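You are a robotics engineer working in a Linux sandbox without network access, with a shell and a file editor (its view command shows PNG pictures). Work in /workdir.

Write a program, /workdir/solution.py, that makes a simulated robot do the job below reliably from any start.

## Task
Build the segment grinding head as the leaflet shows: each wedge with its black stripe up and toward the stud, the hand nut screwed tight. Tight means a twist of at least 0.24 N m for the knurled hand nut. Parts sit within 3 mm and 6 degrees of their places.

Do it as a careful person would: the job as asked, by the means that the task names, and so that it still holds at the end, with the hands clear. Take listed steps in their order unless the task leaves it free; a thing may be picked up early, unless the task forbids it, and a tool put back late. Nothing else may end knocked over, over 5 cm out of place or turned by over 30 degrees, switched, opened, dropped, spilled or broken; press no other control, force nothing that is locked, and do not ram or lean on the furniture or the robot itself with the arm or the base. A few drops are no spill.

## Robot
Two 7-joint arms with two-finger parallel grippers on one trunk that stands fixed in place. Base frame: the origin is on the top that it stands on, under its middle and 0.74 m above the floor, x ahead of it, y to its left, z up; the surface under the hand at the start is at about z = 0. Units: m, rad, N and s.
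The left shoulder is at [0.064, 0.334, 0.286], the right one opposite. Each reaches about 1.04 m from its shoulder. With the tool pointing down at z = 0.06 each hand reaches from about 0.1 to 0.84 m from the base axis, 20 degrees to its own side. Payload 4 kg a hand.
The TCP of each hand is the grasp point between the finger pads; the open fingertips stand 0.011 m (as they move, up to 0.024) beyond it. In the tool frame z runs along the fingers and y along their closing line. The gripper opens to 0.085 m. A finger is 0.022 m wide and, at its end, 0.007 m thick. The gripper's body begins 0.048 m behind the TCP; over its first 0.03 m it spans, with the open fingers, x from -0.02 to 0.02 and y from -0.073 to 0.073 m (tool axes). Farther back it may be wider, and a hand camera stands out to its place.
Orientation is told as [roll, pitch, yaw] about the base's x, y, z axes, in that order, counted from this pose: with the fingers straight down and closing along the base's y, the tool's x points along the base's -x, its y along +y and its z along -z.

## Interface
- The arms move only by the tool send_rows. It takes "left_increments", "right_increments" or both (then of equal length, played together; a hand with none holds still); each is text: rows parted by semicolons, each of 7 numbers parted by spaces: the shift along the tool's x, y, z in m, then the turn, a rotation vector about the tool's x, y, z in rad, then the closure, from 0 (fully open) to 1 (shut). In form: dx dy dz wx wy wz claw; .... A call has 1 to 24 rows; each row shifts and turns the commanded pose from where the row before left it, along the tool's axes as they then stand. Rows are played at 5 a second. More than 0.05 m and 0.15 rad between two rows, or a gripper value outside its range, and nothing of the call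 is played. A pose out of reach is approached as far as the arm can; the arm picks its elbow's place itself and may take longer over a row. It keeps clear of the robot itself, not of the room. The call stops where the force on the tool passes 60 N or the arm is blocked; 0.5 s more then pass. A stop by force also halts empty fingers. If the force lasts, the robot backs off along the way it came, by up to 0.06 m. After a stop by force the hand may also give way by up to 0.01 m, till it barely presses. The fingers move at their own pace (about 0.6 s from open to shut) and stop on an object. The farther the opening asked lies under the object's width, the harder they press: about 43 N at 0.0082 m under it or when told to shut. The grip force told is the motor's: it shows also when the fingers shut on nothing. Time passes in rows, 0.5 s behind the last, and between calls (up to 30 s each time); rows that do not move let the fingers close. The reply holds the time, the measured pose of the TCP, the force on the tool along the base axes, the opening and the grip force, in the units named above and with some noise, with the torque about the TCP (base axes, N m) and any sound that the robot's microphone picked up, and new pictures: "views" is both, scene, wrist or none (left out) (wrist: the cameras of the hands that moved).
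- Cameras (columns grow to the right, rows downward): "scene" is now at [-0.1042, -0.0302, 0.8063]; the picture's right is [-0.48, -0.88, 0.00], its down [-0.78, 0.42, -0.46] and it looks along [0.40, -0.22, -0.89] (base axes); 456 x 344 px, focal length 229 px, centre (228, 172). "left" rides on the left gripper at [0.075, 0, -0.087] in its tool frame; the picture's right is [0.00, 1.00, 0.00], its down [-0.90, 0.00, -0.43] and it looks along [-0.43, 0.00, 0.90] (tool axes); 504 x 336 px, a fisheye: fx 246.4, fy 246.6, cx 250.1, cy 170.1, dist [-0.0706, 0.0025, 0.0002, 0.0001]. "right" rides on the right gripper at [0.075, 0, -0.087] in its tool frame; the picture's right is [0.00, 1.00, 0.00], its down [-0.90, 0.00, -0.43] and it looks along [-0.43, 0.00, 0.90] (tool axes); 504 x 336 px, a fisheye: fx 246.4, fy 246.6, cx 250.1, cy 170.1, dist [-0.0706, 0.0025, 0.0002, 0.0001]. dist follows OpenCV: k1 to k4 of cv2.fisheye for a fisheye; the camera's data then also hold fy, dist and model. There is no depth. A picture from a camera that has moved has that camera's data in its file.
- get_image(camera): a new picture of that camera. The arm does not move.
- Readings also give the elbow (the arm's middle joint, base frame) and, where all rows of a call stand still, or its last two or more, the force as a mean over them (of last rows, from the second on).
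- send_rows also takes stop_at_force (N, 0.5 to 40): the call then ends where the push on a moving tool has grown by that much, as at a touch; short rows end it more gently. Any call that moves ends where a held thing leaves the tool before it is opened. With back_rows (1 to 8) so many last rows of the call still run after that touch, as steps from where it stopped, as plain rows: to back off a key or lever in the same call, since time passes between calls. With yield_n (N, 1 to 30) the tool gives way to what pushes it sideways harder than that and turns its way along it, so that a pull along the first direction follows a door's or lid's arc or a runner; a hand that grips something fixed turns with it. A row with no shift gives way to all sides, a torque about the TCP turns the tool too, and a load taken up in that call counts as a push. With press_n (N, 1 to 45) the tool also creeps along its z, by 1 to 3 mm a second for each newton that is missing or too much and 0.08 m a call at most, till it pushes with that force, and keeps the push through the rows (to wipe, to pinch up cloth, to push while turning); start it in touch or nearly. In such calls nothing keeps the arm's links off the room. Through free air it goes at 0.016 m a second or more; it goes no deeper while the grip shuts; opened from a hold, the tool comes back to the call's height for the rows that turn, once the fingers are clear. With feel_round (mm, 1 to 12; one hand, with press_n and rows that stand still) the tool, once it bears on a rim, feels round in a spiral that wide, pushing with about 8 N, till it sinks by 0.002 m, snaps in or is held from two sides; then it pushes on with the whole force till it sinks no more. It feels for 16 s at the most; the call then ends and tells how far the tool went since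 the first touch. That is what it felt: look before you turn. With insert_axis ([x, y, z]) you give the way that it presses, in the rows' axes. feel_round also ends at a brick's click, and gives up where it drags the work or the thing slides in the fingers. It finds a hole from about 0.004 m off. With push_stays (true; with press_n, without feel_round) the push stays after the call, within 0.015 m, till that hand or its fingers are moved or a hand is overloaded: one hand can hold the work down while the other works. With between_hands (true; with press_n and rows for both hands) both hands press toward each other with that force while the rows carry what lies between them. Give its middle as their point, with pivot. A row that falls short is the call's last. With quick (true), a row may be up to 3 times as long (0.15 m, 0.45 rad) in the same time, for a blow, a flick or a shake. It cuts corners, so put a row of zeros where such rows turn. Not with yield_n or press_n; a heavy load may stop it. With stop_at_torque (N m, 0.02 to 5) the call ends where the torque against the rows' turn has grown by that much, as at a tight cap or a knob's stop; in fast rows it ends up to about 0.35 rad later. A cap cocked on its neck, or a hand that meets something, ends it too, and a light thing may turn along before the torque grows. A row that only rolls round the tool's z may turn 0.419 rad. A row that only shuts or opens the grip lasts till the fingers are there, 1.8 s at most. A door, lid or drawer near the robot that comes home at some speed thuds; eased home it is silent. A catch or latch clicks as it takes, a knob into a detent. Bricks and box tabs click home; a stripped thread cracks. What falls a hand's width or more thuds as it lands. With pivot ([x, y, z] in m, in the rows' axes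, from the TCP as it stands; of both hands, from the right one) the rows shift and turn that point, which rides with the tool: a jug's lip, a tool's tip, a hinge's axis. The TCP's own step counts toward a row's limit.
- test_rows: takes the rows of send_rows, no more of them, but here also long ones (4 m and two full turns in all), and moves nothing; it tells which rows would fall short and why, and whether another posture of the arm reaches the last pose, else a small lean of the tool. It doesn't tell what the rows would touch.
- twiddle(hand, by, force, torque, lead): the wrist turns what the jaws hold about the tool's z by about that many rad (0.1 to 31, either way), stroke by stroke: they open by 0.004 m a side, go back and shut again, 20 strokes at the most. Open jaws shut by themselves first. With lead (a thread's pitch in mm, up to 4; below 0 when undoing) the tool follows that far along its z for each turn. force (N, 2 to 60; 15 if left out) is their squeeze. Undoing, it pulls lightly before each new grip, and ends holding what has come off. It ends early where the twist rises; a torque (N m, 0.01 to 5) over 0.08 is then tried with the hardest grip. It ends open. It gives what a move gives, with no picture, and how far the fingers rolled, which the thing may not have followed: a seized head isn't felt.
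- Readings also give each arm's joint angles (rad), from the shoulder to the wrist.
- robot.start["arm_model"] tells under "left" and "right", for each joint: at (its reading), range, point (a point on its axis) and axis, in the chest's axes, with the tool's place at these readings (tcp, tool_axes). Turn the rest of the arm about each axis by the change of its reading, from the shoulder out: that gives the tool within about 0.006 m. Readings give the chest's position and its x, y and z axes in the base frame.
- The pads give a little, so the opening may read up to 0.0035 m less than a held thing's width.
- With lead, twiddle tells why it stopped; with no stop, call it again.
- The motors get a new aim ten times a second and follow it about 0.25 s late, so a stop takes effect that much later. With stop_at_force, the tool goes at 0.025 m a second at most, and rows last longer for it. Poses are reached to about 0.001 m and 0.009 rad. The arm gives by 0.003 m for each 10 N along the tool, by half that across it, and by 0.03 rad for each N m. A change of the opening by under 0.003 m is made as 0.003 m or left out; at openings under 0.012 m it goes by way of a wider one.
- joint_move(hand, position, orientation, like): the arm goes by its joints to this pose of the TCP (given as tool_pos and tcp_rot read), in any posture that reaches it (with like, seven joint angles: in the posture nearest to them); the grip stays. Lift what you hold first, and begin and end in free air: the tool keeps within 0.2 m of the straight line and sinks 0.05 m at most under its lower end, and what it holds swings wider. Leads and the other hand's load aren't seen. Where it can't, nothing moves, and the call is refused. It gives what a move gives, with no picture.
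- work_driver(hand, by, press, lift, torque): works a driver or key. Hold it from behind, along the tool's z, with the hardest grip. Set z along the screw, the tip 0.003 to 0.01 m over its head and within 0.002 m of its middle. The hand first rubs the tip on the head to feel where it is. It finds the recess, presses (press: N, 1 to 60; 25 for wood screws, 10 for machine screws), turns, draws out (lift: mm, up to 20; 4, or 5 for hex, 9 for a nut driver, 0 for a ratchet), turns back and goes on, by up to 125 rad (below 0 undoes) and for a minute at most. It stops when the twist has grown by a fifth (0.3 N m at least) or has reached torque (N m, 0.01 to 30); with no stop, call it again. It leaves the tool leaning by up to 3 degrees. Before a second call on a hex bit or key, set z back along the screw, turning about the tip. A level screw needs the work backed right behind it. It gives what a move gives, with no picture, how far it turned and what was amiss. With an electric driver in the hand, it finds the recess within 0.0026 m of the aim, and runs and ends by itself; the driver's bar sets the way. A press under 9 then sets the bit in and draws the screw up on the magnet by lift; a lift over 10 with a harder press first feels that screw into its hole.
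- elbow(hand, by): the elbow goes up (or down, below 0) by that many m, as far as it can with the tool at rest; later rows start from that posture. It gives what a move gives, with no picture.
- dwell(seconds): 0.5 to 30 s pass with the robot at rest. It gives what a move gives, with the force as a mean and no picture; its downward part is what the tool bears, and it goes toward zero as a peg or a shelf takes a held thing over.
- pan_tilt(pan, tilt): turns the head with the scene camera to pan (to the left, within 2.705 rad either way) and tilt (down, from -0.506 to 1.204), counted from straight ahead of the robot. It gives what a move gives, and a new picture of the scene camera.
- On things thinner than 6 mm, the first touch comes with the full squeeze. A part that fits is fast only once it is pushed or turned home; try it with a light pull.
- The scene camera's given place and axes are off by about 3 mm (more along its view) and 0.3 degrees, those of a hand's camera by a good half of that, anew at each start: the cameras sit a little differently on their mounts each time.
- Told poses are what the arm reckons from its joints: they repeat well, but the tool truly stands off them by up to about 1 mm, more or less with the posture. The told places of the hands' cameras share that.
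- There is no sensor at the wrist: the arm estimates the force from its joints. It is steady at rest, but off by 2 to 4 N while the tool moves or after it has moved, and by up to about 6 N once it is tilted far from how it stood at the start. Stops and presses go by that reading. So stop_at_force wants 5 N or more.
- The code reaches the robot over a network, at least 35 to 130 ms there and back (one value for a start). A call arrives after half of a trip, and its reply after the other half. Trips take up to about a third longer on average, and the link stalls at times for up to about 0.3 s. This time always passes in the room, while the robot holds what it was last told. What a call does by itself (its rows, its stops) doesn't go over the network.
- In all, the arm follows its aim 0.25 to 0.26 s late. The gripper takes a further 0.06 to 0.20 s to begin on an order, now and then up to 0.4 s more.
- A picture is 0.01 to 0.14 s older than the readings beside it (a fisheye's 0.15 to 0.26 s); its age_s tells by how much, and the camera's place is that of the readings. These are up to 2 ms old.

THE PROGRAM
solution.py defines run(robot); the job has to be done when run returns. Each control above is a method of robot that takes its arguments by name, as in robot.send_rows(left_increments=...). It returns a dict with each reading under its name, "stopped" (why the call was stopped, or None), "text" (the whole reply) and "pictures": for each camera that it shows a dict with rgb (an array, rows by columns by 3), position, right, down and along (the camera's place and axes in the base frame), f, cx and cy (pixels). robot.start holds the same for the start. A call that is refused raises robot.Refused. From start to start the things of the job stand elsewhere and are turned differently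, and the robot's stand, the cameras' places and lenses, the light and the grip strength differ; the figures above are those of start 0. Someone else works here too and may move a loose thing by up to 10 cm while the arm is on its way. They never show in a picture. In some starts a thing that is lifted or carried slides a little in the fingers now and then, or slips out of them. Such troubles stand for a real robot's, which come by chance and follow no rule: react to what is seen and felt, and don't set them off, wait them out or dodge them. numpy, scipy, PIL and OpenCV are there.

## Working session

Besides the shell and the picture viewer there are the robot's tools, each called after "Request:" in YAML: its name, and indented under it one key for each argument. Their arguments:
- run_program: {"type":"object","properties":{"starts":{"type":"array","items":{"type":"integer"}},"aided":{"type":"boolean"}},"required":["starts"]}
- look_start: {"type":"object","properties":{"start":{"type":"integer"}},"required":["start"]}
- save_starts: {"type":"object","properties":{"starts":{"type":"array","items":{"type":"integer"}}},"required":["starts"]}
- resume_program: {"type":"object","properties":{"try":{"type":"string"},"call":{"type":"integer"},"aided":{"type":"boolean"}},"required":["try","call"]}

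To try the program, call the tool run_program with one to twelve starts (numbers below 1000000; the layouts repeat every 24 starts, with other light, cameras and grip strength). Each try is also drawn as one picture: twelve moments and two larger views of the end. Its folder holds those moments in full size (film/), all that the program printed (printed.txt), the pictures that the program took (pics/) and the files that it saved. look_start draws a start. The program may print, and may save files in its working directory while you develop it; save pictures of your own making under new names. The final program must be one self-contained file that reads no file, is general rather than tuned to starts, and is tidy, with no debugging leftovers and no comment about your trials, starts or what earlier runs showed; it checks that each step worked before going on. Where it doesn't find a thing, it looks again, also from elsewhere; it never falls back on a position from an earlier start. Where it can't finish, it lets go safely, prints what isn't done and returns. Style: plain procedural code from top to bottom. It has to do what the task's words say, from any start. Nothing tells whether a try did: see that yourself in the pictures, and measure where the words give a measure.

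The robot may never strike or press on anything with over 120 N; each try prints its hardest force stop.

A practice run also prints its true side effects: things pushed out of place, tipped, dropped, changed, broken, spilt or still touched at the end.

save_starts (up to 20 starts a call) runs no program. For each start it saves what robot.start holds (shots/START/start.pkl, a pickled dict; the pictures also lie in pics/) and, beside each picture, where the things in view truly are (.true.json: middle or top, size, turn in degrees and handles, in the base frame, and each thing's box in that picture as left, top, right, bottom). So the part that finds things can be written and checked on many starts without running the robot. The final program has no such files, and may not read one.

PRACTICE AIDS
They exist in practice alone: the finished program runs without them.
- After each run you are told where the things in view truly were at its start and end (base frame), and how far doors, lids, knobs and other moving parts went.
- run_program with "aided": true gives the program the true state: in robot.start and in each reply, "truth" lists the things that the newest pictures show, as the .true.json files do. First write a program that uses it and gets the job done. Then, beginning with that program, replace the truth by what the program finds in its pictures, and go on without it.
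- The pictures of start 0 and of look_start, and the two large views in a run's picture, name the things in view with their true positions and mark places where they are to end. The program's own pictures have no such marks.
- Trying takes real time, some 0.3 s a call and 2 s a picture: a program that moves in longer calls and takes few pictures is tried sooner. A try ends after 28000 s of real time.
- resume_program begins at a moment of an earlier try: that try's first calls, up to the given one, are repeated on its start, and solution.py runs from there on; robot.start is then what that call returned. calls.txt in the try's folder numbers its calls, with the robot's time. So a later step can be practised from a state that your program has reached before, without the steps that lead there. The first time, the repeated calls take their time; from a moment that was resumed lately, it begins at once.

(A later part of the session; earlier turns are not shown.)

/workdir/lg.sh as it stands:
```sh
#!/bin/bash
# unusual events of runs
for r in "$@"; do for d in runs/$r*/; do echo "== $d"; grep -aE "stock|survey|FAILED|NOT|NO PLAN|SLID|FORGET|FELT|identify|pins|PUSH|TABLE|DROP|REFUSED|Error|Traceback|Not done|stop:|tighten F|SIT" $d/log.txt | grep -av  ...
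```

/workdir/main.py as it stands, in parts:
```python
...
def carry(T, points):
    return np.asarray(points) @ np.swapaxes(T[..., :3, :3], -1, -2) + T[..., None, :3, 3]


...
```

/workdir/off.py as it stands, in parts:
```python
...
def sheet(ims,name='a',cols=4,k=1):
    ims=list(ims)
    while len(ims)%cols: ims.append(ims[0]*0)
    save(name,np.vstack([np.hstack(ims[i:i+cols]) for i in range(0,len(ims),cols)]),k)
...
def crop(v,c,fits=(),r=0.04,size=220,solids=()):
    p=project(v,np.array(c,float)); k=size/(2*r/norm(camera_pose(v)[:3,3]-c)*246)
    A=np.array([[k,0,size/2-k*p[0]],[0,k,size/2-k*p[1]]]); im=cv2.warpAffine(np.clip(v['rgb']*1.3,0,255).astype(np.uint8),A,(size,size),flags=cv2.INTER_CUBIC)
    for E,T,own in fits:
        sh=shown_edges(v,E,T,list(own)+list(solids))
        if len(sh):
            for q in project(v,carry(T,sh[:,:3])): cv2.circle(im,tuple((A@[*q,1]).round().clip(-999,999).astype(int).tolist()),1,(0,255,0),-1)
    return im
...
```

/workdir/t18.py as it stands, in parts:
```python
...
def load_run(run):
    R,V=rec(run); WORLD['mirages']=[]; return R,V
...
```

Request:
run_program:
  starts: [53,9,11,12,13,14]
  aided: true

```text
start 53: the program ran to its end; ended at 1359 s after 863 calls; force stops 0; side effects: none; picture: runs/021_start53/film.png
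truly, at the start (base frame, m): grinding segment middle [0.516, 0.277, 0.043], turned 40.0 degrees; brass wedge middle [0.237, 0.306, 0.02], turned -49.0 degrees; grinding segment middle [0.586, 0.366, 0.043], turned 148.0 degrees; brass wedge middle [0.124, 0.255, 0.02], turned 164.0 degrees; grinding segment middle [0.292, 0.395, 0.043], turned -97.0 degrees; brass wedge middle [0.461, 0.076, 0.02], turned 70.0 degrees; grinding segment middle [0.161, 0.349, 0.043], turned -122.0 degrees; brass wedge middle [0.063, -0.083, 0.02], turned -37.0 degrees; grinding segment middle [0.487, 0.185, 0.049], turned -45.0 degrees; brass wedge middle [0.279, -0.036, 0.02], turned 80.0 degrees; grinding segment middle [0.408, 0.008, 0.043], turned -31.0 degrees; brass wedge middle [0.009, -0.202, 0.02], turned 104.0 degrees; drive pin middle [0.106, -0.044, 0.029], turned 135.0 degrees; drive pin middle [0.148, -0.086, 0.029], turned 135.0 degrees; nylon sleeve middle [0.295, -0.112, 0.025], turned -107.0 degrees; clamp disc middle [0.637, 0.241, 0.013], turned -122.0 degrees
truly, at the end (base frame, m): grinding segment middle [0.366, 0.073, 0.078], turned -15.0 degrees; grinding segment middle [0.246, 0.041, 0.078], turned 45.0 degrees; brass wedge middle [0.244, 0.106, 0.05], turned 165.0 degrees; grinding segment middle [0.348, 0.143, 0.078], turned -135.0 degrees; grinding segment middle [0.227, 0.11, 0.078], turned 165.0 degrees; brass wedge middle [0.349, 0.078, 0.05], turned -15.0 degrees; grinding segment middle [0.315, 0.022, 0.078], turned -75.0 degrees; brass wedge middle [0.282, 0.145, 0.05], turned 105.0 degrees; grinding segment middle [0.278, 0.161, 0.078], turned -75.0 degrees; drive pin middle [0.319, 0.114, 0.063], turned 165.0 degrees; drive pin middle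 [0.274, 0.07, 0.063], turned 139.0 degrees; clamp disc middle [0.297, 0.091, 0.083], turned -135.0 degrees; knurled hand nut middle [0.297, 0.092, 0.106], turned 108.0 degrees
The grinding head is built and the nut is tight.
VERDICT {'segment': (6, 1.1, 0), 'wedge': (6, 1.8, 0), 'pin': (2, 1.5, 1), 'sleeve': (1, 1.7, 0), 'disc': (1, 0.5, 0)}

start 9: the program ran to its end; ended at 818 s after 548 calls; force stops 0; side effects: none; picture: runs/021_start9/film.png
truly, at the start (base frame, m): grinding segment middle [0.508, -0.162, 0.043], turned 100.0 degrees; brass wedge middle [0.193, -0.241, 0.02], turned -125.0 degrees; grinding segment middle [0.138, -0.447, 0.009], turned 64.0 degrees; brass wedge middle [0.132, -0.667, 0.02], turned 40.0 degrees; grinding segment middle [0.213, -0.391, 0.009], turned -133.0 degrees; brass wedge middle [0.196, -0.674, 0.02], turned -133.0 degrees; grinding segment middle [0.429, -0.287, 0.043], turned 89.0 degrees; brass wedge middle [0.478, -0.518, 0.02], turned 75.0 degrees; grinding segment middle [0.294, -0.148, 0.043], turned -78.0 degrees; brass wedge middle [0.539, -0.681, 0.02], turned 72.0 degrees; grinding segment middle [0.483, -0.399, 0.043], turned 45.0 degrees; brass wedge middle [0.389, -0.75, 0.02], turned -60.0 degrees; drive pin middle [0.246, -0.648, 0.029], turned -180.0 degrees; drive pin middle [0.306, -0.648, 0.029], turned -180.0 degrees; nylon sleeve middle [0.463, -0.331, 0.007], turned -163.0 degrees; clamp disc middle [0.45, -0.043, 0.013], turned -133.0 degrees
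truly, at the end (base frame, m): grinding segment middle [0.344, -0.497, 0.078], turned 90.0 degrees; brass wedge middle [0.298, -0.452, 0.05], turned -150.0 degrees; grinding segment middle [0.282, -0.389, 0.078], turned -30.0 degrees; brass wedge middle [0.345, -0.371, 0.05], turned 90.0 degrees; grinding segment middle [0.408, -0.461, 0.078], turned -30.0 degrees; brass wedge middle [0.345, -0.479, 0.05], turned -90.0 degrees; grinding segment middle [0.345, -0.353, 0.078], turned 90.0 degrees; brass wedge middle [0.298, -0.398, 0.05], turned 151.0 degrees; grinding segment middle [0.407, -0.389, 0.078], turned -149.0 degrees; brass wedge middle [0.392, -0.398, 0.05], turned 30.0 degrees; grinding segment middle [0.283, -0.462, 0.078], turned 30.0 degrees; brass wedge middle [0.391, -0.452, 0.05], turned -30.0 degrees; drive pin middle [0.345, -0.457, 0.063], turned -134.0 degrees; drive pin middle [0.344, -0.393, 0.063], turned -150.0 degrees; nylon sleeve middle [0.345, -0.425, 0.063], turned 172.0 degrees; clamp disc middle [0.345, -0.426, 0.083], turned 91.0 degrees
The grinding head is built and the nut is tight.
VERDICT {'segment': (6, 1.2, 0), 'wedge': (6, 0.7, 1), 'pin': (2, 1.0, 0), 'sleeve': (1, 0.5, 0), 'disc': (1, 1.2, 0)}

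start 11: the program ran to its end; ended at 854 s after 541 calls; force stops 0; side effects: none; picture: runs/021_start11/film.png
truly, at the start (base frame, m): grinding segment middle [0.178, -0.096, 0.043], turned 36.0 degrees; brass wedge middle [0.475, -0.463, 0.02], turned -142.0 degrees; grinding segment middle [0.465, -0.258, 0.043], turned 79.0 degrees; brass wedge middle [0.207, -0.359, 0.02], turned -76.0 degrees; grinding segment middle [0.483, -0.392, 0.043], turned -37.0 degrees; brass wedge middle [0.383, -0.724, 0.02], turned 35.0 degrees; grinding segment middle [0.162, -0.22, 0.043], turned 6.0 degrees; brass wedge middle [0.37, -0.665, 0.02], turned -48.0 degrees; grinding segment middle [0.232, -0.306, 0.043], turned -151.0 degrees; brass wedge middle [0.44, -0.699, 0.02], turned 180.0 degrees; grinding segment middle [0.569, -0.113, 0.043], turned 42.0 degrees; brass wedge middle [0.3, -0.67, 0.02], turned 99.0 degrees; drive pin middle [0.275, -0.602, 0.029], turned 180.0 degrees; drive pin middle [0.335, -0.602, 0.029], turned 180.0 degrees; nylon sleeve middle [0.456, -0.329, 0.007], turned -175.0 degrees; clamp disc middle [0.422, 0.01, 0.013], turned -133.0 degrees
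truly, at the end (base frame, m): grinding segment middle [0.407, -0.411, 0.078], turned -30.0 degrees; brass wedge middle [0.298, -0.402, 0.05], turned -150.0 degrees; grinding segment middle [0.282, -0.411, 0.078], turned 30.0 degrees; brass wedge middle [0.391, -0.403, 0.05], turned -30.0 degrees; grinding segment middle [0.345, -0.447, 0.078], turned -90.0 degrees; brass wedge middle [0.391, -0.348, 0.05], turned 30.0 degrees; grinding segment middle [0.345, -0.303, 0.078], turned -91.0 degrees; brass wedge middle [0.345, -0.321, 0.05], turned 90.0 degrees; grinding segment middle [0.282, -0.339, 0.078], turned 150.0 degrees; brass wedge middle [0.344, -0.429, 0.05], turned -90.0 degrees; grinding segment middle [0.408, -0.339, 0.078], turned 30.0 degrees; brass wedge middle [0.298, -0.349, 0.05], turned 150.0 degrees; drive pin middle [0.345, -0.408, 0.063], turned -135.0 degrees; drive pin middle [0.344, -0.344, 0.063], turned -135.0 degrees; nylon sleeve middle [0.345, -0.376, 0.063], turned -156.0 degrees; clamp disc middle [0.345, -0.375, 0.083], turned 90.0 degrees
The grinding head is built and the nut is tight.
VERDICT {'segment': (6, 0.9, 0), 'wedge': (6, 1.1, 0), 'pin': (2, 1.3, 0), 'sleeve': (1, 0.7, 0), 'disc': (1, 0.6, 0)}

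start 12: the program ran to its end; ended at 1034 s after 697 calls; force stops 0; side effects: none; picture: runs/021_start12/film.png
truly, at the start (base frame, m): grinding segment middle [0.155, -0.199, 0.043], turned -118.0 degrees; brass wedge middle [0.167, -0.446, 0.02], turned -167.0 degrees; grinding segment middle [0.194, -0.344, 0.043], turned -79.0 degrees; brass wedge middle [0.167, -0.689, 0.02], turned -163.0 degrees; grinding segment middle [0.408, -0.117, 0.043], turned 13.0 degrees; brass wedge middle [0.281, -0.541, 0.023], turned -159.0 degrees; grinding segment middle [0.171, -0.282, 0.043], turned -160.0 degrees; brass wedge middle [0.364, -0.716, 0.02], turned -5.0 degrees; grinding segment middle [0.467, -0.319, 0.043], turned -42.0 degrees; brass wedge middle [0.22, -0.498, 0.02], turned -148.0 degrees; grinding segment middle [0.365, -0.3, 0.043], turned -29.0 degrees; brass wedge middle [0.127, -0.53, 0.02], turned -26.0 degrees; drive pin middle [0.285, -0.653, 0.029], turned -179.0 degrees; drive pin middle [0.345, -0.652, 0.029], turned -179.0 degrees; nylon sleeve middle [0.486, -0.692, 0.007], turned 134.0 degrees; clamp disc middle [0.218, -0.082, 0.013], turned -81.0 degrees
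truly, at the end (base frame, m): grinding segment middle [0.407, -0.461, 0.078], turned 150.0 degrees; brass wedge middle [0.298, -0.452, 0.05], turned -151.0 degrees; grinding segment middle [0.283, -0.39, 0.078], turned -30.0 degrees; grinding segment middle [0.407, -0.389, 0.078], turned 31.0 degrees; brass wedge middle [0.392, -0.453, 0.05], turned -30.0 degrees; grinding segment middle [0.283, -0.462, 0.078], turned -150.0 degrees; grinding segment middle [0.346, -0.497, 0.078], turned -90.0 degrees; brass wedge middle [0.298, -0.398, 0.05], turned 150.0 degrees; grinding segment middle [0.346, -0.353, 0.078], turned -90.0 degrees; drive pin middle [0.345, -0.457, 0.063], turned -149.0 degrees; drive pin middle [0.345, -0.393, 0.063], turned -154.0 degrees; nylon sleeve middle [0.346, -0.425, 0.063], turned 134.0 degrees; clamp disc middle [0.345, -0.424, 0.083], turned -90.0 degrees; knurled hand nut middle [0.345, -0.425, 0.106], turned -165.0 degrees
The grinding head is built and the nut is tight.
VERDICT {'segment': (7, 145.0, 0), 'wedge': (5, 143.2, 1), 'pin': (2, 0.7, 0), 'sleeve': (1, 0.9, 0), 'disc': (1, 1.3, 0), 'nut': (1, 0.4, 0)}

start 13: the program ran to its end; ended at 1246 s after 1116 calls; force stops 0; side effects: none; picture: runs/021_start13/film.png
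truly, at the start (base frame, m): grinding segment middle [0.514, -0.193, 0.043], turned 32.0 degrees; brass wedge middle [0.345, -0.354, 0.02], turned -158.0 degrees; grinding segment middle [0.122, -0.484, 0.043], turned 39.0 degrees; brass wedge middle [0.448, -0.64, 0.02], turned -158.0 degrees; grinding segment middle [0.179, -0.569, 0.043], turned 89.0 degrees; brass wedge middle [0.179, -0.486, 0.02], turned 143.0 degrees; grinding segment middle [0.189, -0.368, 0.043], turned -48.0 degrees; brass wedge middle [0.114, -0.654, 0.02], turned 72.0 degrees; grinding segment middle [0.267, -0.176, 0.043], turned 109.0 degrees; grinding segment middle [0.429, -0.473, 0.043], turned 169.0 degrees; brass wedge middle [0.372, -0.799, 0.02], turned -159.0 degrees; drive pin middle [0.225, -0.702, 0.029], turned 180.0 degrees; drive pin middle [0.285, -0.702, 0.029], turned 180.0 degrees; nylon sleeve middle [0.237, -0.741, 0.007], turned -126.0 degrees; clamp disc middle [0.09, -0.204, 0.013], turned -94.0 degrees; knurled hand nut middle [0.096, -0.84, 0.01], turned 32.0 degrees
truly, at the end (base frame, m): grinding segment middle [0.358, -0.511, 0.078], turned -30.0 degrees; brass wedge middle [0.248, -0.448, 0.05], turned 150.0 degrees; grinding segment middle [0.295, -0.547, 0.078], turned 90.0 degrees; brass wedge middle [0.248, -0.502, 0.05], turned -150.0 degrees; grinding segment middle [0.232, -0.511, 0.078], turned 30.0 degrees; brass wedge middle [0.341, -0.448, 0.05], turned 30.0 degrees; grinding segment middle [0.233, -0.439, 0.078], turned -31.0 degrees; brass wedge middle [0.295, -0.421, 0.05], turned 90.0 degrees; grinding segment middle [0.357, -0.438, 0.078], turned 30.0 degrees; brass wedge middle [0.342, -0.502, 0.05], turned -30.0 degrees; grinding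 segment middle [0.294, -0.403, 0.078], turned 90.0 degrees; brass wedge middle [0.294, -0.529, 0.05], turned -91.0 degrees; drive pin middle [0.295, -0.507, 0.063], turned -135.0 degrees; drive pin middle [0.295, -0.444, 0.063], turned -150.0 degrees; nylon sleeve middle [0.295, -0.476, 0.063], turned -106.0 degrees; clamp disc middle [0.295, -0.474, 0.083], turned 90.0 degrees
Not done: fitting of nut.
VERDICT {'segment': (6, 1.4, 0), 'wedge': (5, 0.5, 1), 'pin': (2, 1.2, 0), 'sleeve': (1, 1.3, 0), 'disc': (1, 1.2, 0), 'nut': (1, 206.3, 0)}

start 14: the program ran to its end; ended at 853 s after 566 calls; force stops 0; side effects: none; picture: runs/021_start14/film.png
truly, at the start (base frame, m): grinding segment middle [0.139, -0.261, 0.043], turned -130.0 degrees; brass wedge middle [0.131, -0.523, 0.02], turned 162.0 degrees; grinding segment middle [0.183, -0.399, 0.043], turned -49.0 degrees; brass wedge middle [0.402, -0.591, 0.005], turned 65.0 degrees; grinding segment middle [0.116, -0.418, 0.043], turned 87.0 degrees; brass wedge middle [0.205, -0.51, 0.02], turned 3.0 degrees; grinding segment middle [0.221, -0.456, 0.043], turned -94.0 degrees; brass wedge middle [0.259, -0.824, 0.02], turned -56.0 degrees; grinding segment middle [0.478, -0.404, 0.043], turned -29.0 degrees; brass wedge middle [0.338, -0.589, 0.02], turned 82.0 degrees; grinding segment middle [0.325, -0.35, 0.043], turned -51.0 degrees; brass wedge middle [0.484, -0.491, 0.02], turned -62.0 degrees; drive pin middle [0.295, -0.707, 0.029], turned 171.0 degrees; drive pin middle [0.354, -0.716, 0.029], turned 171.0 degrees; nylon sleeve middle [0.234, -0.725, 0.007], turned -179.0 degrees; clamp disc middle [0.438, -0.089, 0.013], turned 153.0 degrees
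truly, at the end (base frame, m): grinding segment middle [0.283, -0.512, 0.078], turned -150.0 degrees; brass wedge middle [0.298, -0.502, 0.05], turned -150.0 degrees; grinding segment middle [0.407, -0.439, 0.078], turned 30.0 degrees; brass wedge middle [0.391, -0.448, 0.05], turned 31.0 degrees; grinding segment middle [0.283, -0.439, 0.078], turned 151.0 degrees; brass wedge middle [0.345, -0.421, 0.05], turned 90.0 degrees; grinding segment middle [0.345, -0.548, 0.078], turned -90.0 degrees; brass wedge middle [0.392, -0.502, 0.05], turned -29.0 degrees; grinding segment middle [0.408, -0.511, 0.078], turned -30.0 degrees; brass wedge middle [0.298, -0.448, 0.05], turned 150.0 degrees; grinding segment middle [0.344, -0.403, 0.078], turned -89.0 degrees; brass wedge middle [0.345, -0.529, 0.05], turned -90.0 degrees; drive pin middle [0.345, -0.508, 0.063], turned 171.0 degrees; drive pin middle [0.345, -0.443, 0.063], turned -159.0 degrees; nylon sleeve middle [0.345, -0.475, 0.063], turned -138.0 degrees; clamp disc middle [0.344, -0.475, 0.083], turned 90.0 degrees
The grinding head is built and the nut is tight.
VERDICT {'segment': (6, 1.2, 0), 'wedge': (6, 1.0, 1), 'pin': (2, 1.2, 0), 'sleeve': (1, 0.6, 0), 'disc': (1, 1.4, 0), 'nut': (1, 0.4, 0)}
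```

```bash
cd /workdir; N=26 ./lg.sh 021; grep -an "plan nut" -A14 runs/021_start13/log.txt | head -60 | cut -c1-150
```

```text
== runs/021_start11/
[ 150.7] plan segment right TABLE cost 6.0 [138.4 -16.8 42.4]  w 50 tilt 0
[ 166.8] stop: send_rows
[ 170.3] FORGET segment by note [139. -17. 207.]
[ 170.3] TAKE FAILED 0.0504 0.0
[ 181.6] identify segment 3 0.58 [170.9 63.1 24.9] up [ 0.01 -1. -0. ] T [-0.1 -0.2 0.1] tilt 90 (mine 90)
[ 590.6] plan nut right TABLE cost 9.3 [-197.6 18.5 10. ] up [ 0. -0. 1.] w 36 tilt 45
[ 594.8] REFUSED joint_move it found no way there; nothing moved
[ 594.8] CLOSE IN FAILED
[ 594.8] plan nut right TABLE cost 9.8 [-197.6 18.5 10. ] up [ 0. -0. 1.] w 36 tilt 45
== runs/021_start12/
[ 64.9] stock {'wedge': (0, 1)} ['right']
[ 202.8] identify wedge 3 0.55 [ -63.5 -116.7 20.6] up [ 0.43 -0.75 0.51] T [-0.3 0.7 2.4] tilt 60 (mine 59)
[ 218.7] SLID [1.3 0. 3.9] 1.38 T [0.2 0.1 0.2] tilt 1 (mine 1)
[ 289.3] stop: send_rows
[ 290.6] FORGET wedge by note [ 20. -291. 179.]
[ 292.7] TAKE FAILED 0.03 0.0
[ 302.8] identify wedge 3 0.46 [ -23.1 -277.2 7.9] up [-0.55 0.83 0. ] T [-1. 0.4 -2.9] tilt 83 (mine 90)
[ 302.8] identify wedge 3 0.59 [ -45.8 -108.5 5.5] up [ 0.82 -0.56 0.12] T [-1.1 -0.4 -0.5] tilt 83 (mine 83)
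[ 312.7] stop: send_rows
[ 313.8] FORGET wedge by note [-178. -264. 148.]
[ 315.9] TAKE FAILED 0.03 0.0
[ 327.2] identify wedge 3 0.64 [ -24.5 -277.1 5.4] up [-0.53 0.84 0.12] T [ 0.4 0.2 -0.4] tilt 83 (mine 83)
[ 327.2] plan wedge right TABLE cost 12.1 [ -63.5 -116.7 20.6] up [ 0.43 -0.75 0.51] w 14 tilt 33
[ 331.9] FORGET wedge by review [ -63. -117. 21.]
[ 331.9] CLOSE IN FAILED
[ 341.8] identify wedge 3 0.60 [-169.9 -274.3 20. ]  T [ 0.7 -0.1 0. ] tilt 0 (mine 0)
[ 367.8] plan wedge right TABLE cost 12.3 [ -24.5 -277.1 5.4] up [-0.53 0.84 0.12] w 30 tilt 7
[ 403.8] stop: send_rows
[ 405.3] FORGET wedge by note [ -60. -318. 155.]
[ 407.3] TAKE FAILED 0.03 0.0
[ 423.9] identify wedge 3 0.50 [ -14.1 -289.3 3.2] up [-0.38 -0.91 -0.15] T [-1. -0.5 4.8] tilt 90 (mine 82)
[ 423.9] identify wedge 3 0.51 [ -14.3 -289.5 2.9] up [-0.37 -0.92 -0.12] T [-0.9 -0.3 5.1] tilt 90 (mine 83)
[ 423.9] identify wedge 3 0.51 [ -14.1 -289.5 2.9] up [-0.38 -0.92 -0.12] T [-1. -0.3 5.1] tilt 90 (mine 83)
[ 423.9] identify wedge 3 0.51 [ -14.2 -289.5 3. ] up [-0.37 -0.92 -0.12] T [-0.9 -0.3 5. ] tilt 90 (mine 83)
[ 423.9] identify wedge 3 0.51 [ -14.2 -289.5 2.9] up [-0.38 -0.92 -0.12] T [-1. -0.3 5.1] tilt 90 (mine 83)
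[ 423.9] identify wedge 3 0.50 [ -14.1 -289.3 3.2] up [-0.37 -0.92 -0.14] T [-1. -0.5 4.8] tilt 90 (mine 82)
== runs/021_start13/
[ 61.9] stock {'pin': (0, 1)} ['right']
[ 99.5] pins [('0.22', '[ -10.2 -227.2 28.4] ', 'T [1.5 0.2 0.6] tilt 0 (mine 0)'
[ 226.0] SLID [ 0.1 -0. 6.4] 1.6 T [ 0.4 0.2 -0.4] tilt 1 (mine 2)
[ 310.2] SLID [ 0.9 -0. 0.7] -2.29 T [-1.2 0.9 -2.2] tilt 0 (mine 2)
[ 317.4] plan segment right TABLE cost 7.6 [-172.3 -9.4 42.5]  w 18 tilt 15
[ 342.4] plan wedge right TABLE cost 11.0 [-116.1 -10.6 20. ]  w 14 tilt 15
[ 385.7] identify wedge 3 0.50 [ 79.9 340. 19.9]  T [-0.2 0.3 0.1] tilt 0 (mine 0)
[ 511.0] SLID [1.1 0. 3.4] -0.92 T [-0. 0.1 -0.5] tilt 0 (mine 1)
[ 589.3] SLID [ 2.2 -0. -1.5] 1.6 T [ 0. 2.8 -1.1] tilt 0 (mine 1)
[ 591.4] SLID [-2.3 -0. 0.3] -2.75 T [-0.1 0.9 -1.5] tilt 2 (mine 3)
[ 618.4] SLID [ 0.4 -0. 1.7] 2.75 T [-0.9 0.4 2. ] tilt 0 (mine 2)
[ 622.5] SLID [-1.5 -0. 0.3] -2.98 T [ 1. -0.3 2.1] tilt 3 (mine 3)
[ 665.5] stop: send_rows
[ 667.4] FORGET nut by note [ -64. -247. 237.]
[ 670.2] DELIVER FAILED lost
[ 682.1] identify nut 3 0.24 [ 50.6 -186.4 21.3] up [-0.67 0.7 -0.26] T [-2.4 1.5 6.7] tilt 180 (mine 75)
[ 682.1] identify nut 3 0.34 [-58. -84.4 22.2] up [0.32 0.19 0.93] T [ 105.8 -100.8 5.8] tilt 180 (mine 22)
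[ 682.1] identify nut 3 0.36 [ 50.7 -80.1 16.2] up [-0.39 0.28 0.88] T [ -2.9 -104.7 11.8] tilt 180 (mine 29)
[ 682.1] identify nut 3 0.35 [ 47.9 -86.7 18.8] up [0.07 0.72 0.69] T [ -0.1 -98.2 9.2] tilt 180 (mine 47)
[ 682.1] identify nut 3 0.29 [ -5. -93.3 22.6]  T [ 52.9 -91.7 5.4] tilt 180 (mine 0)
[ 682.1] identify nut 3 0.34 [-48.5 -91.5 24.2] up [-0.02 -0.76 -0.66] T [ 96.4 -93.7 3.8] tilt 180 (mine 49)
[ 682.1] identify nut 3 0.38 [-58.4 -84.9 20.5] up [0.36 0.41 0.84] T [ 106.3 -100.2 7.5] tilt 180 (mine 33)
[ 682.1] identify nut 3 0.00
[ 692.7] identify nut 3 0.22 [-57.7 -72.4 24.9] up [-0.79 -0.61 0. ] 
[ 702.3] identify nut 3 0.55 [ 47.4 -185.1 22. ]  
[ 714.4] identify nut 3 0.22 [ 47.9 -190.3 19.8] up [-0.05 0.93 0.37] T [0.3 5.5 8.2] tilt 180 (mine 68)
== runs/021_start14/
[ 62.1] stock {'pin': (0, 2)} ['right']
[ 110.7] pins [('0.31', '[ -51.6 -231.1 28.4] ', 'T [ 0.1 -0.7 0.6] tilt 0 (mine 0)'
[ 127.8] pins [('0.25', '[ 7.6 -240.5 28.4] ', 'T [-0.1 -0.5 0.6] tilt 0 (mine 0)')]
[ 307.7] plan wedge right TABLE cost 8.7 [ 57.2 -116.8 5.4] up [-0.43 -0.9 0.12] w 30 tilt 23
[ 354.1] plan wedge right TABLE cost 10.3 [-139.8 -35.4 20. ]  w 14 tilt 15
== runs/021_start53/
[ 102.0] stock {'segment rack': (0, 1), 'segment': (0, 1), 'wedge': (0, 1), 'sleeve': (0, 1), 'pin': (0, 2)} [
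[ 159.7] pins [('0.36', '[ -39.7 -230. 28.3] up [ 0. -0. 1.]', 'T [ 0.3 -1. 0.7] tilt 0 (mine 0)')]
[ 184.5] pins [('0.34', '[ 20.2 -229.8 28.4] ', 'T [-0.1 -0.6 0.6] tilt 0 (mine 0)'
[ 197.2] SLID [ 1.1 -0. 7.8] -2.52 T [-0.4 -0.8 -2.3] tilt 1 (mine 3)
[ 271.6] identify sleeve 3 0.67 [ 142.5 -145.1 23.7]  T [0.6 0.1 1.3] tilt 0 (mine 0)
[ 323.7] identify wedge 3 0.51 [ 78. -102.5 20. ]  T [-0. 0.4 0. ] tilt 0 (mine 0)
[ 339.9] stop: send_rows
[ 341.3] FORGET wedge by note [-75. -12. 180.]
[ 344.2] DELIVER FAILED lost
[ 355.5] identify wedge 3 0.47 [-118. 7.8 5.8] up [-0.7 -0.7 -0.15] T [-0.8 -0.3 -0.8] tilt 83 (mine 81)
[ 355.5] identify wedge 3 0.47 [-118. 7.8 5.9] up [-0.7 -0.7 -0.16] T [-0.8 -0.3 -0.9] tilt 83 (mine 81)
[ 355.5] identify wedge 3 0.47 [-118. 7.9 5.8] up [-0.7 -0.7 -0.15] T [-0.9 -0.3 -0.8] tilt 83 (mine 81)
[ 381.5] identify wedge 3 0.43 [-117.8 7.3 5.4] up [0.7 0.7 0.12] T [-0.6 0.2 -0.4] tilt 83 (mine 83)
[ 502.5] stop: send_rows
[ 504.1] FORGET wedge by note [ 41. -130. 178.]
[ 507.0] DELIVER FAILED lost
[ 520.3] identify wedge 3 0.52 [ 18.9 -194.5 38. ]  T [ 0.9 -0.5 -0. ] tilt 0 (mine 0)
[ 520.3] identify wedge 3 0.34 [ 19.2 -194.1 31.6]  T [ 0.4 -0.6 6.4] tilt 0 (mine 0)
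[ 539.1] identify wedge 3 0.43 [ 18.8 -194.4 38. ] up [ 0. -0. 1.] T [ 0.9 -0.6 0. ] tilt 0 (mine 0)
[ 563.1] plan wedge right TABLE cost 14.2 [-117.8 7.3 5.4] up [0.7 0.7 0.12] w 30 tilt 22
[ 581.9] SLID [ 0.8 0. -3.1] 3.44 T [ 0.2 0.8 -8.5] tilt 112 (mine 87)
[ 587.2] DROP GENTLY
[ 613.4] identify wedge 3 0.52 [-119.6 3.4 5.4] up [0.69 0.71 0.12] T [-0.6 0.6 -0.4] tilt 83 (mine 83)
[ 613.4] plan wedge right TABLE cost 13.4 [-119.6 3.4 5.4] up [0.69 0.71 0.12] w 30 tilt 22
[ 640.4] plan wedge left TABLE cost 10.6 [ -1.1 -360.2 5.5] up [ 0. -0.99 0.12] w 30 tilt 38
[ 646.9] CLOSE IN FAILED
== runs/021_start9/
[ 143.8] SLID [ 0.9 0. -2.2] -1.6 T [-0.3 -1.2 -1.4] tilt 0 (mine 2)
[ 245.7] stop: send_rows
[ 247.3] FORGET wedge by note [105. -45. 180.]
[ 250.1] DELIVER FAILED lost
[ 258.2] identify wedge 3 0.54 [ 153.9 -123.2 6.9] up [-0.96 -0.06 -0.26] T [-0.9 -0. -1.9] tilt 83 (mine 75)
[ 258.2] identify wedge 3 0.57 [ 153.7 -122.9 5.4] up [0.99 0.04 0.12] T [-0.7 -0.3 -0.4] tilt 83 (mine 83)
[ 307.3] plan wedge right TABLE cost 12.2 [ 153.7 -122.9 5.4] up [0.99 0.04 0.12] w 30 tilt 8
[ 326.5] SLID [-0. 0. 2.3] 2.29 T [-1.5 0.5 2. ] tilt 83 (mine 85)
[ 353.5] SLID [1. 0. 0.6] 2.29 T [-0.4 0.2 0.1] tilt 0 (mine 2)
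[ 434.8] SLID [-2.8 -0. 0.3] -0.46 T [-0.3 0.6 1.8] tilt 0 (mine 0)
[ 605.3] FELT [-0.59 -0.07 9.78]
83:[ 651.4 #548] plan nut right head cost 1.0 [-198.  -365.2   10. ] up [-0. -0.  1.] w 36 tilt 0
84-[ 657.9 #552]   confirm 0.75 [ 0.9 -0.   0. ] TRUE off [-0.2 -0.3 -0. ] tilt 0 (mine 0)
85-[ 665.5 #559]   stop: send_rows stopped in row 5 (right hand): the held thing left the tool; the commanded pose is now the measured one 
86-[ 667.4 #559]   FORGET nut by note [ -64. -247.  237.]
87-[ 669.5 #560]   travel failed right
88-[ 670.2 #562]   DELIVER FAILED lost
89-[ 682.1 #574]   identify nut 3 0.24 [  50.6 -186.4   21.3] up [-0.67  0.7  -0.26] TRUE off [-2.4  1.5  6.7] tilt 180 (mine 75)
90-[ 682.1 #574]   identify nut 3 0.34 [-58.  -84.4  22.2] up [0.32 0.19 0.93] TRUE off [ 105.8 -100.8    5.8] tilt 180 (mine 22)
91-[ 682.1 #574]   identify nut 3 0.36 [ 50.7 -80.1  16.2] up [-0.39  0.28  0.88] TRUE off [  -2.9 -104.7   11.8] tilt 180 (mine 29)
92-[ 682.1 #574]   identify nut 3 0.35 [ 47.9 -86.7  18.8] up [0.07 0.72 0.69] TRUE off [ -0.1 -98.2   9.2] tilt 180 (mine 47)
93-[ 682.1 #574]   identify nut 3 0.29 [ -5.  -93.3  22.6] up [-0. -0.  1.] TRUE off [ 52.9 -91.7   5.4] tilt 180 (mine 0)
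94-[ 682.1 #574]   identify nut 3 0.34 [-48.5 -91.5  24.2] up [-0.02 -0.76 -0.66] TRUE off [ 96.4 -93.7   3.8] tilt 180 (mine 49)
95-[ 682.1 #574]   identify nut 3 0.38 [-58.4 -84.9  20.5] up [0.36 0.41 0.84] TRUE off [ 106.3 -100.2    7.5] tilt 180 (mine 33)
96-[ 682.1 #574]   identify nut 3 0.00
97-[ 692.7 #586]   FORGET nut by examine [-58. -85.  21.]
```

```bash
cd /workdir; grep -av "grip \[\|sink\| jm " runs/021_start13/log.txt | awk '/692.7/{f=1} f' | sed 's/ #[0-9]*\]/]/; s/  */ /g; s/TRUE off/T/' | cut -c1-130 | awk '{k=$1 $2 $3 $4} k!=p{print} {p=k}' | head -70; grep -n '"nut"' src/d_shape.py
```

```text
[ 692.7] FORGET nut by examine [-58. -85. 21.]
[ 692.7] identify nut 3 0.22 [-57.7 -72.4 24.9] up [-0.79 -0.61 0. ] 
[ 702.3] identify nut 3 0.55 [ 47.4 -185.1 22. ] up [-0. 0. 1.] 
[ 714.4] FORGET nut by examine [ 47. -185. 22.]
[ 714.4] identify nut 3 0.22 [ 47.9 -190.3 19.8] up [-0.05 0.93 0.37] T [0.3 5.5 8.2] tilt 180 (mine 68)
[ 727.9] identify nut 3 0.28 [ 44.2 -187. 31.4] up [ 0.53 0.85 -0. ] 
[ 727.9] survey
[ 765.6] identify nut 13 0.28 [ 44.6 -186.8 31.9] up [ 0.47 0.88 -0. ] T [ 3.6 2. -3.9] tilt 180 (mine 90)
[ 765.6] survey
[ 846.4] identify nut 31 0.28 [ 46.1 -185.2 32.3] up [-0.65 -0.76 -0. ] T [ 2.1 0.4 -4.3] tilt 180 (mine 90)
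[ 879.0] FORGET nut by examine [-568. -23. 61.]
[ 879.0] identify nut 3 0.00
[ 895.6] identify nut 3 0.16 [-793.3 20.3 46.3] up [0. 0. 1.] T [ 840.8 -207.6 -18.3] tilt 180 (mine 0)
[ 895.6] survey
[ 938.5] identify nut 13 0.38 [ 199.4 -568.7 18.1] up [0.95 0.04 0.3 ] T [-150.1 384.3 9.9] tilt 180 (mine 72)
[ 959.7] FORGET nut by examine [ 199. -569. 18.]
[ 959.7] identify nut 3 0.00
[ 970.4] identify nut 3 0.00
[ 979.9] FORGET nut by examine [ 8. -705. 77.]
[ 979.9] identify nut 2 0.00
[ 988.3] identify nut 2 0.00
[ 998.1] FORGET nut by examine [-178. -850. 44.]
[ 998.1] identify nut 1 0.00
[1006.4] identify nut 2 0.00
[1006.4] FORGET nut by examine [ -330. -1001. 26.]
[1006.4] identify nut 0 0.00
[1006.4] survey
[1046.1] identify nut 10 0.23 [ 190.4 -569.5 10. ] up [-0. 0. 1.] T [-141.2 385.1 18. ] tilt 180 (mine 0)
[1063.1] FORGET nut by examine [ 191. -556. 40.]
[1063.1] identify nut 3 0.00
[1074.6] identify nut 2 0.23 [ 244.9 -349.9 68.5] up [-0. -0. 1.] T [-196.2 165.6 -40.5] tilt 180 (mine 0)
[1085.1] FORGET nut by examine [ -1. -705. 75.]
[1085.1] identify nut 2 0.00
[1093.6] identify nut 2 0.00
[1102.6] FORGET nut by examine [-172. -906. 57.]
[1102.6] identify nut 3 0.00
[1110.7] identify nut 2 0.32 [ -348.9 -1041.2 20.9] up [ 0.86 0.1 -0.5 ] T [399.6 855.2 7.1] tilt 180 (mine 60)
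[1110.7] FORGET nut by examine [ -349. -1040. 22.]
[1110.7] identify nut 0 0.00
[1110.7] survey
[1148.3] identify nut 10 0.25 [ 46.6 -184.5 10. ] up [0. 0. 1.] T [ 1.6 -0.3 18. ] tilt 180 (mine 0)
[1148.3] survey
[1229.2] identify nut 28 0.30 [ 44.3 -184.8 31.2] up [0.69 0.73 0. ] T [ 3.9 -0. -3.2] tilt 180 (mine 90)
[1245.5] cpu 99.2 pictures 228
87:        "nut": describe("black", [drum(0.018, -0.0045, 0.01), drum(0.011, -0.01, -0.004)],
98:ROUND = ("pin", "sleeve", "disc", "nut")
```

```bash
cd /workdir; sed -n 1,135p src/d_shape.py
```

```text
# ---------------------------------------------------------------- the shapes of things

def ring(radius, z, count=24, centre=(0, 0)):
    """The corners of a level polygon whose sides touch a circle."""
    return [*centre, z] + radius / np.cos(np.pi / count) * turn(2, np.arange(count) * 2 * np.pi / count)[:, :, 0]


def drum(radius, low, high, count=24, chamfer=0.0008):
    return np.vstack([ring(radius - chamfer, low, count), ring(radius, low + chamfer, count),
                      ring(radius, high - chamfer, count), ring(radius - chamfer, high, count)])


def block(size):
    return grid(*[[-1, 1]] * 3) * size / 2


def chamfered(corners, chamfer):
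    return np.vstack([corners - np.sign(corners) * chamfer * (1 - axis) for axis in np.eye(3)])


def edge_points(a, b, normal, beside, spacing):
    """Rows of point, tangent and the normals of the two faces that meet along the edge from a to b."""
    count = int(norm(b - a) / spacing) + 1
    points = a + (b - a) * (np.arange(count)[:, None] + 0.8) / (count + 0.6)
    return np.c_[points, np.tile(np.r_[(b - a) / norm(b - a), normal, beside], (count, 1))]


def shape(pieces, marks=(), spacing=0.004):
    """The edges of convex pieces, and of closed outlines (corners, face's normal) that lie on them."""
    edges = []
    for corners in pieces:
        hull = ConvexHull(corners)
        for i, j in np.ndindex(hull.neighbors.shape):
            k = hull.neighbors[i, j]
            if k > i and hull.equations[i, :3] @ hull.equations[k, :3] < 0.9999:
                a, b = corners[np.delete(hull.simplices[i], j)]
                if norm(b - a) > 0.0012:
                    edges.append(edge_points(a, b, hull.equations[i, :3], hull.equations[k, :3], spacing))
    for corners, normal in marks:
        edges += [edge_points(a, b, normal, normal, spacing) for a, b in zip(corners, np.roll(corners, -1, 0))]
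    return np.vstack(edges)


def head_edges():
    """The rims of the head, its pockets and its holes."""
    half = np.array([[SLOT_INNER, WEDGE_SLOT], [SLOT_MIDDLE, WEDGE_SLOT], [SLOT_MIDDLE, SEGMENT_SLOT], [SLOT_OUTER, SEGMENT_SLOT]])
    pocket = np.c_[np.vstack([half * [1, -1], half[::-1]]), np.full(8, HEAD_TOP)]
    rims = [pocket @ R.T for R in POCKETS] + [ring(HEAD_RADIUS, HEAD_TOP, 96)]
    rims += [ring(HOLE_RADIUS, HEAD_TOP, 10, (0, y)) for y in (-HOLE_PITCH, HOLE_PITCH)]
    return shape([], [(rim, UP) for rim in rims], 0.005)


def describe(colour, pieces, solids, downs, marks=(), twins=(), spacing=0.004):
    """A kind of thing. It can rest with any of downs pointing down; moved by a twin, it looks nearly the same."""
    edges, corners = shape(pieces, marks, spacing), np.vstack(pieces)
    outline = np.vstack([corners, shape(pieces, [], spacing)[:, :3]])
    skin = [0]
    while len(skin) < 28:
        skin.append(norm(outline[:, None] - outline[skin]).min(1).argmax())
    return {"colour": colour, "edges": edges, "corners": corners, "skin": outline[skin], "solids": solids,
            "size": np.ptp(corners, axis=0), "twins": [np.eye(4), *twins],
            "rests": np.array([spin(lean_of(-np.array(down, float))).T for down in downs])}


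def describe_kinds():
    here, X, Y = np.eye(4), np.array([1, 0, 0]), np.array([0, 1, 0])
    flips = pose(R=np.array([turn(axis, np.pi) for axis in range(3)]))
    past_stripe = [flip @ pose([-0.0035, 0, 0]) for flip in (here, *flips)]
    foot = 0.04 * np.tan(WEDGE_SLOPE) - WEDGE_HALF
    wedge = np.vstack([grid([-WEDGE_HALF, WEDGE_HALF], [-0.015, 0.015], [0.02]), grid([foot, WEDGE_HALF], [-0.015, 0.015], [-0.02])])
    stripe = grid([-0.0072, -0.0028], [-0.013, 0.013], [0.02])[[0, 1, 3, 2]]
    holes = [ring(0.006, PLATE - 0.013, 10, (x, 0)) for x in (-HOLE_PITCH, HOLE_PITCH)] + [ring(0.0065, 0.013, 12)]
    kinds = {
        "pin": describe("grey", [np.vstack([ring(0.0046, z, 20) for z in (-0.0223, 0.0223)])], [cylinder(here, 0.005, 0.045)],
                        [-UP, X], spacing=0.007),
        "sleeve": describe("cream", [drum(0.014, -0.0065, 0.0065)], [cylinder(here, 0.014, 0.013)], [-UP, X],
                           [(ring(0.0065, z * 0.0065, 12), z * UP) for z in (1, -1)]),
        "wedge": describe("brass", [chamfered(wedge, 0.0006)], [box(here, [2 * WEDGE_HALF, 0.03, 0.04])],
                          [-UP, UP, X, Y, -Y, [-np.cos(WEDGE_SLOPE), 0, -np.sin(WEDGE_SLOPE)]], [(stripe, UP)],
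                          [*flips, *past_stripe], 0.003),
        "disc": describe("blue", [drum(0.0575, -0.013, PLATE - 0.013, 48), drum(BOSS, PLATE - 0.014, 0.013)],
                         [cylinder(pose([0, 0, PLATE / 2 - 0.013]), 0.0575, PLATE), cylinder(here, BOSS, 0.026)],
                         [-UP, UP], [(hole, UP) for hole in holes], pose(R=turn(2, np.arange(1, 12) * np.pi / 12))),
        "segment": describe("pink", [chamfered(block([0.018, 0.05, 0.085]), 0.0008)], [box(here, [0.018, 0.05, 0.085])], [-UP, X, Y]),
        "nut": describe("black", [drum(0.018, -0.0045, 0.01), drum(0.011, -0.01, -0.004)],
                        [cylinder(pose([0, 0, 0.0028]), 0.018, 0.0145), cylinder(here, 0.011, 0.02)], [-UP, UP, X],
                        [(ring(0.006, -0.01, 12), -UP)], flips[:1])}
    for kind, size in (("wedge rack", [0.244, 0.112, 0.018]), ("segment rack", [0.242, 0.081, 0.018])):
        kinds[kind] = describe("wood", [block(size)], [box(here, size)], [-UP], spacing=0.008)
    return kinds


POCKETS = turn(2, np.pi / 2 + np.arange(6) * np.pi / 3)
HEAD_EDGES = head_edges()
KINDS = describe_kinds()
ROUND = ("pin", "sleeve", "disc", "nut")
COLOURFUL = ("wedge", "disc", "segment")


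def solids_of(kind, T):
    return [(T @ place, half, radius) for place, half, radius in KINDS[kind]["solids"]]


# ---------------------------------------------------------------- fitting shapes to pictures

def edge_offsets(view, pixels, normals, reach, least=3.0):
    """Along each normal: how far off the nearest strong change of colour lies, and whether there is one."""
    steps = np.arange(-reach - 0.75, reach + 0.8, 0.25)
    profile = sample(view["rgb"], pixels[:, None] + steps[:, None] * normals[:, None], cv2.INTER_CUBIC)
    slope = norm(profile[:, 4:] - profile[:, :-4]) / np.sqrt(3)
    steps = steps[2:-2]
    before, peak, after = slope[:, :-2], slope[:, 1:-1], slope[:, 2:]
    merit = np.where((peak >= before) & (peak > after) & (peak > least), np.sqrt(peak), 0)
    merit *= np.exp(-0.5 * (steps[1:-1] / reach) ** 2)
    i, k = np.arange(len(pixels)), merit.argmax(1)
    bend = np.minimum(before[i, k] - 2 * peak[i, k] + after[i, k], -1e-6)
    return steps[k + 1] + np.clip(0.125 * (before[i, k] - after[i, k]) / bend, -0.25, 0.25), merit[i, k] > 0


def picture_normals(view, points, tangents, camera):
    pixels = project(view, points, camera)
    along = project(view, points + 1e-4 * tangents, camera) - pixels
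    along /= norm(along)[:, None] + 1e-12
    return pixels, np.c_[along[:, 1], -along[:, 0]]


def shown_edges(view, edges, T, solids):
    """The edges of a shape at T that a picture should show."""
    sight = carry(inverse(T), camera_pose(view)[None, :3, 3]) - edges[:, :3]
    sight /= norm(sight)[:, None]
    a, b = (edges[:, 6:9] * sight).sum(1), (edges[:, 9:] * sight).sum(1)
    bend = (edges[:, 6:9] * edges[:, 9:]).sum(1)
    outline, inner = edges[a * b < 0], edges[(np.minimum(a, b) > 0.12) & ((bend < 0.85) | (bend > 0.9999))]
```

```bash
cd /workdir; cat > t24.py <<'E'
from t18 import *
R,V=load_run('021_start13')
ks=[k for k in R['kept'] if k['tag']=='identify' and k['kind']=='nut' and abs(k['now']['clock']-714.4)<.2]
c=carry(ks[0]['bench'],[[.048,-.185,.028]])[0]
vs=[V[k['view']['index']] for k in ks]+[V[k['view']['index']] for k in R['kept'] if k['tag']=='identify' and abs(k['now']['clock']-682.1)<.2][:3]
ims=[crop(v,c,r=.05,size=200) for v in vs]
ms=[crop({**v,'rgb':np.dstack([v['colours']['black']*190.]*3)},c,r=.05,size=200) for v in vs]
sheet(ims+ms,cols=6)
E
python3 t24.py
```

```text
(no output)
```

View /workdir/view/a.png

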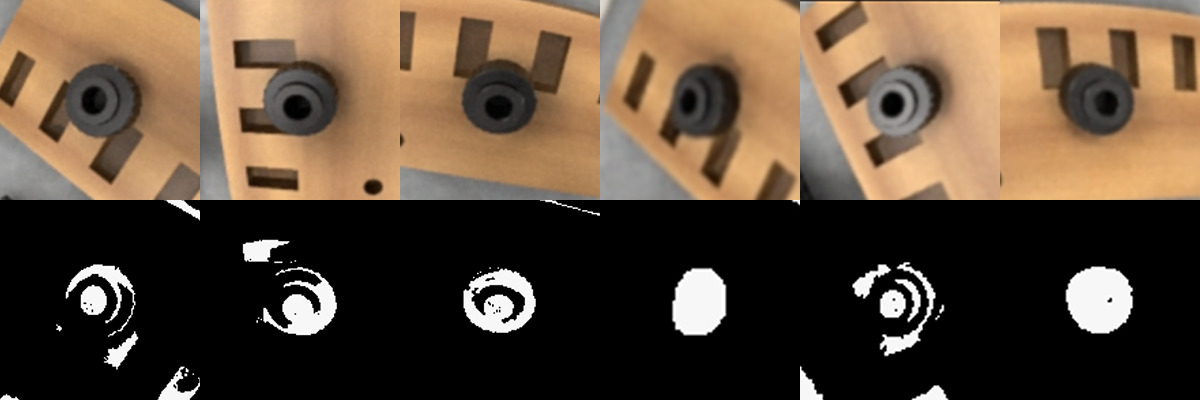

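```bash
cd /workdir; cat > lg2.sh <<'E'
#!/bin/bash
# log of a run between two times
awk -v a=$2 -v b=$3 '{t=substr($0,2,6)+0} t>=a&&t<=b' runs/$1*/log.txt | grep -av "${X:-grip \[\| jm \|sink\|by examine\|  confirm}" | sed 's/ #[0-9]*\]/]/; s/  */ /g; s/TRUE off/T/; s/ stopped in row.*: the \(.*\);.*/ \1/; s/up \[-*0\. -*0\. 1\.\]//' | cut -c1-${W:-120} | awk '{k=$1 $2 $3 $4 $5} k!=p{print} {p=k}' | head -${N:-50}
E
chmod +x lg2.sh; ./lg2.sh 021_start53 560 1010; echo; ./lg2.sh 021_start12 420 640
```

```text
[ 563.1] plan wedge right TABLE cost 14.2 [-117.8 7.3 5.4] up [0.7 0.7 0.12] w 30 tilt 22
[ 580.6] set down
[ 580.6] travel failed right
[ 581.9] SLID [ 0.8 0. -3.1] 3.44 T [ 0.2 0.8 -8.5] tilt 112 (mine 87)
[ 581.9] travel failed right
[ 583.9] travel failed right
[ 585.4] travel failed right
[ 587.2] DROP GENTLY
[ 613.4] identify wedge 3 0.52 [-119.6 3.4 5.4] up [0.69 0.71 0.12] T [-0.6 0.6 -0.4] tilt 83 (mine 83)
[ 613.4] plan wedge right TABLE cost 13.4 [-119.6 3.4 5.4] up [0.69 0.71 0.12] w 30 tilt 22
[ 624.0] set down
[ 624.0] travel failed right
[ 625.5] travel failed right
[ 640.4] plan wedge left TABLE cost 10.6 [ -1.1 -360.2 5.5] up [ 0. -0.99 0.12] w 30 tilt 38
[ 646.9] travel failed left
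[ 646.9] CLOSE IN FAILED
[ 646.9] plan wedge left TABLE cost 10.4 [ -1.1 -360.2 5.5] up [ 0. -0.99 0.12] w 30 tilt 38
[ 646.9] travel failed left
[ 646.9] CLOSE IN FAILED
[ 646.9] plan wedge left TABLE cost 12.9 [ -1.1 -360.2 5.5] up [ 0. -0.99 0.12] w 30 tilt 38
[ 646.9] travel failed left
[ 646.9] CLOSE IN FAILED
[ 646.9] plan wedge left TABLE cost 13.4 [ -1.1 -360.2 5.5] up [ 0. -0.99 0.12] w 30 tilt 38
[ 646.9] travel failed left
[ 646.9] CLOSE IN FAILED
[ 646.9] plan wedge right TABLE cost 14.3 [ -1.1 -360.2 5.5] up [ 0. -0.99 0.12] w 30 tilt 22
[ 662.9] set down
[ 662.9] travel failed right
[ 681.6] plan wedge left TABLE cost 9.7 [ -99.8 -419.9 5.5] up [0.7 0.7 0.12] w 30 tilt 23
[ 681.6] test: right hand would fall short: row 9, 10, 11, 12 (row 9: joint 6 at its end (1 is at the shoulder); short b
[ 706.3] stop: send_rows held thing left the tool
[ 707.6] FORGET wedge by note [ -86. -406. 154.]
[ 709.7] TAKE FAILED 0.0299 0.0
[ 709.7] travel failed left
[ 728.5] identify wedge 3 0.50 [ -95.8 -385.4 15. ] up [ 0.87 0.49 -0. ] T [ 0.1 -0. 0. ] tilt 90 (mine 90)
[ 728.5] plan wedge left TABLE cost 11.7 [ -95.9 -385.4 15. ] up [ 0.87 0.49 -0. ] w 14 tilt 30
[ 736.0] FORGET wedge by review [ -96. -385. 15.]
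[ 736.0] CLOSE IN FAILED
[ 736.0] travel failed left
[ 754.1] identify wedge 2 0.66 [-143.4 -411.3 15. ] up [ 0.87 0.49 -0. ] T [ 0.9 -0.5 0. ] tilt 90 (mine 90)
[ 754.1] plan wedge left TABLE cost 11.7 [-143.4 -411.3 15. ] up [ 0.87 0.49 -0. ] w 14 tilt 30
[ 769.0] set down
[ 791.5] plan wedge left head cost 1.3 [ 0.7 -360.1 20. ] up [ 0. -0. 1.] w 30 tilt 0
[ 823.8] SLID [-0.3 0. 1.7] 2.98 T [-0.7 0.4 -1.7] tilt 0 (mine 3)
[ 846.7] plan disc left head cost 1.1 [133.8 345.3 13. ]  w 38 tilt 0
[ 894.8] identify segment 3 0.52 [ 67.2 200.4 47.6]  T [ 1. -0. 1.4] tilt 0 (mine 0)
[ 894.8] plan segment left head cost 3.3 [-278.6 85.8 42.5] up [-0. -0. -1.] w 50 tilt 30
[ 922.0] plan segment left head cost 0.6 [137.2 19.6 42.5]  w 50 tilt 0
[ 945.1] plan segment left head cost 0.5 [ 67.2 200.4 47.6]  w 50 tilt 0
[ 969.7] plan segment left head cost 0.6 [ 22.9 286.1 42.5]  w 50 tilt 0

[ 423.9] identify wedge 3 0.50 [ -14.1 -289.3 3.2] up [-0.38 -0.91 -0.15] T [-1. -0.5 4.8] tilt 90 (mine 82)
[ 446.5] identify wedge 3 0.35 [ -15.3 -289.6 7.9] up [ 0.38 0.92 -0. ] T [ 0.2 -0.2 0.1] tilt 90 (mine 90)
[ 446.5] plan wedge right TABLE cost 9.2 [ -15.3 -289.6 7.9] up [ 0.38 0.92 -0. ] w 30 tilt 30
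[ 458.6] set down
[ 472.4] plan wedge right head cost 1.2 [ -40.3 -339.4 20. ] up [ 0. -0. 1.] w 30 tilt 0
[ 495.0] plan wedge right PUSH cost 7.6 [ -45.8 -108.5 5.5] up [ 0.82 -0.56 0.12] w 0 tilt 14
[ 509.9] SHOVED [-88. 0. 0.] [-125.8 -109.8 5.5] up [ 0.82 -0.56 0.12]
[ 527.9] identify wedge 3 0.44 [-124.7 -116.7 5.4] up [ 0.99 -0.09 0.12] T [-1.2 0.5 -0.4] tilt 83 (mine 83)
[ 527.9] plan wedge right TABLE cost 12.8 [-124.7 -116.7 5.4] up [ 0.99 -0.09 0.12] w 30 tilt 8
[ 539.5] set down
[ 550.3] plan wedge right head cost 4.3 [-199.9 -280.5 5.5] up [ 0.71 -0.7 0.12] w 30 tilt 38
[ 578.7] SLID [ 1.8 -0. 1.4] -0.0 T [ 0.1 -0.4 1.2] tilt 0 (mine 0)
[ 599.0] plan disc right head cost 1.6 [-128.2 342.9 13. ] up [ 0. -0. 1.] w 38 tilt 0
[ 636.4] plan segment right head cost 2.9 [-151. 80.6 42.5] up [ 0. -0. 1.] w 18 tilt 30
```

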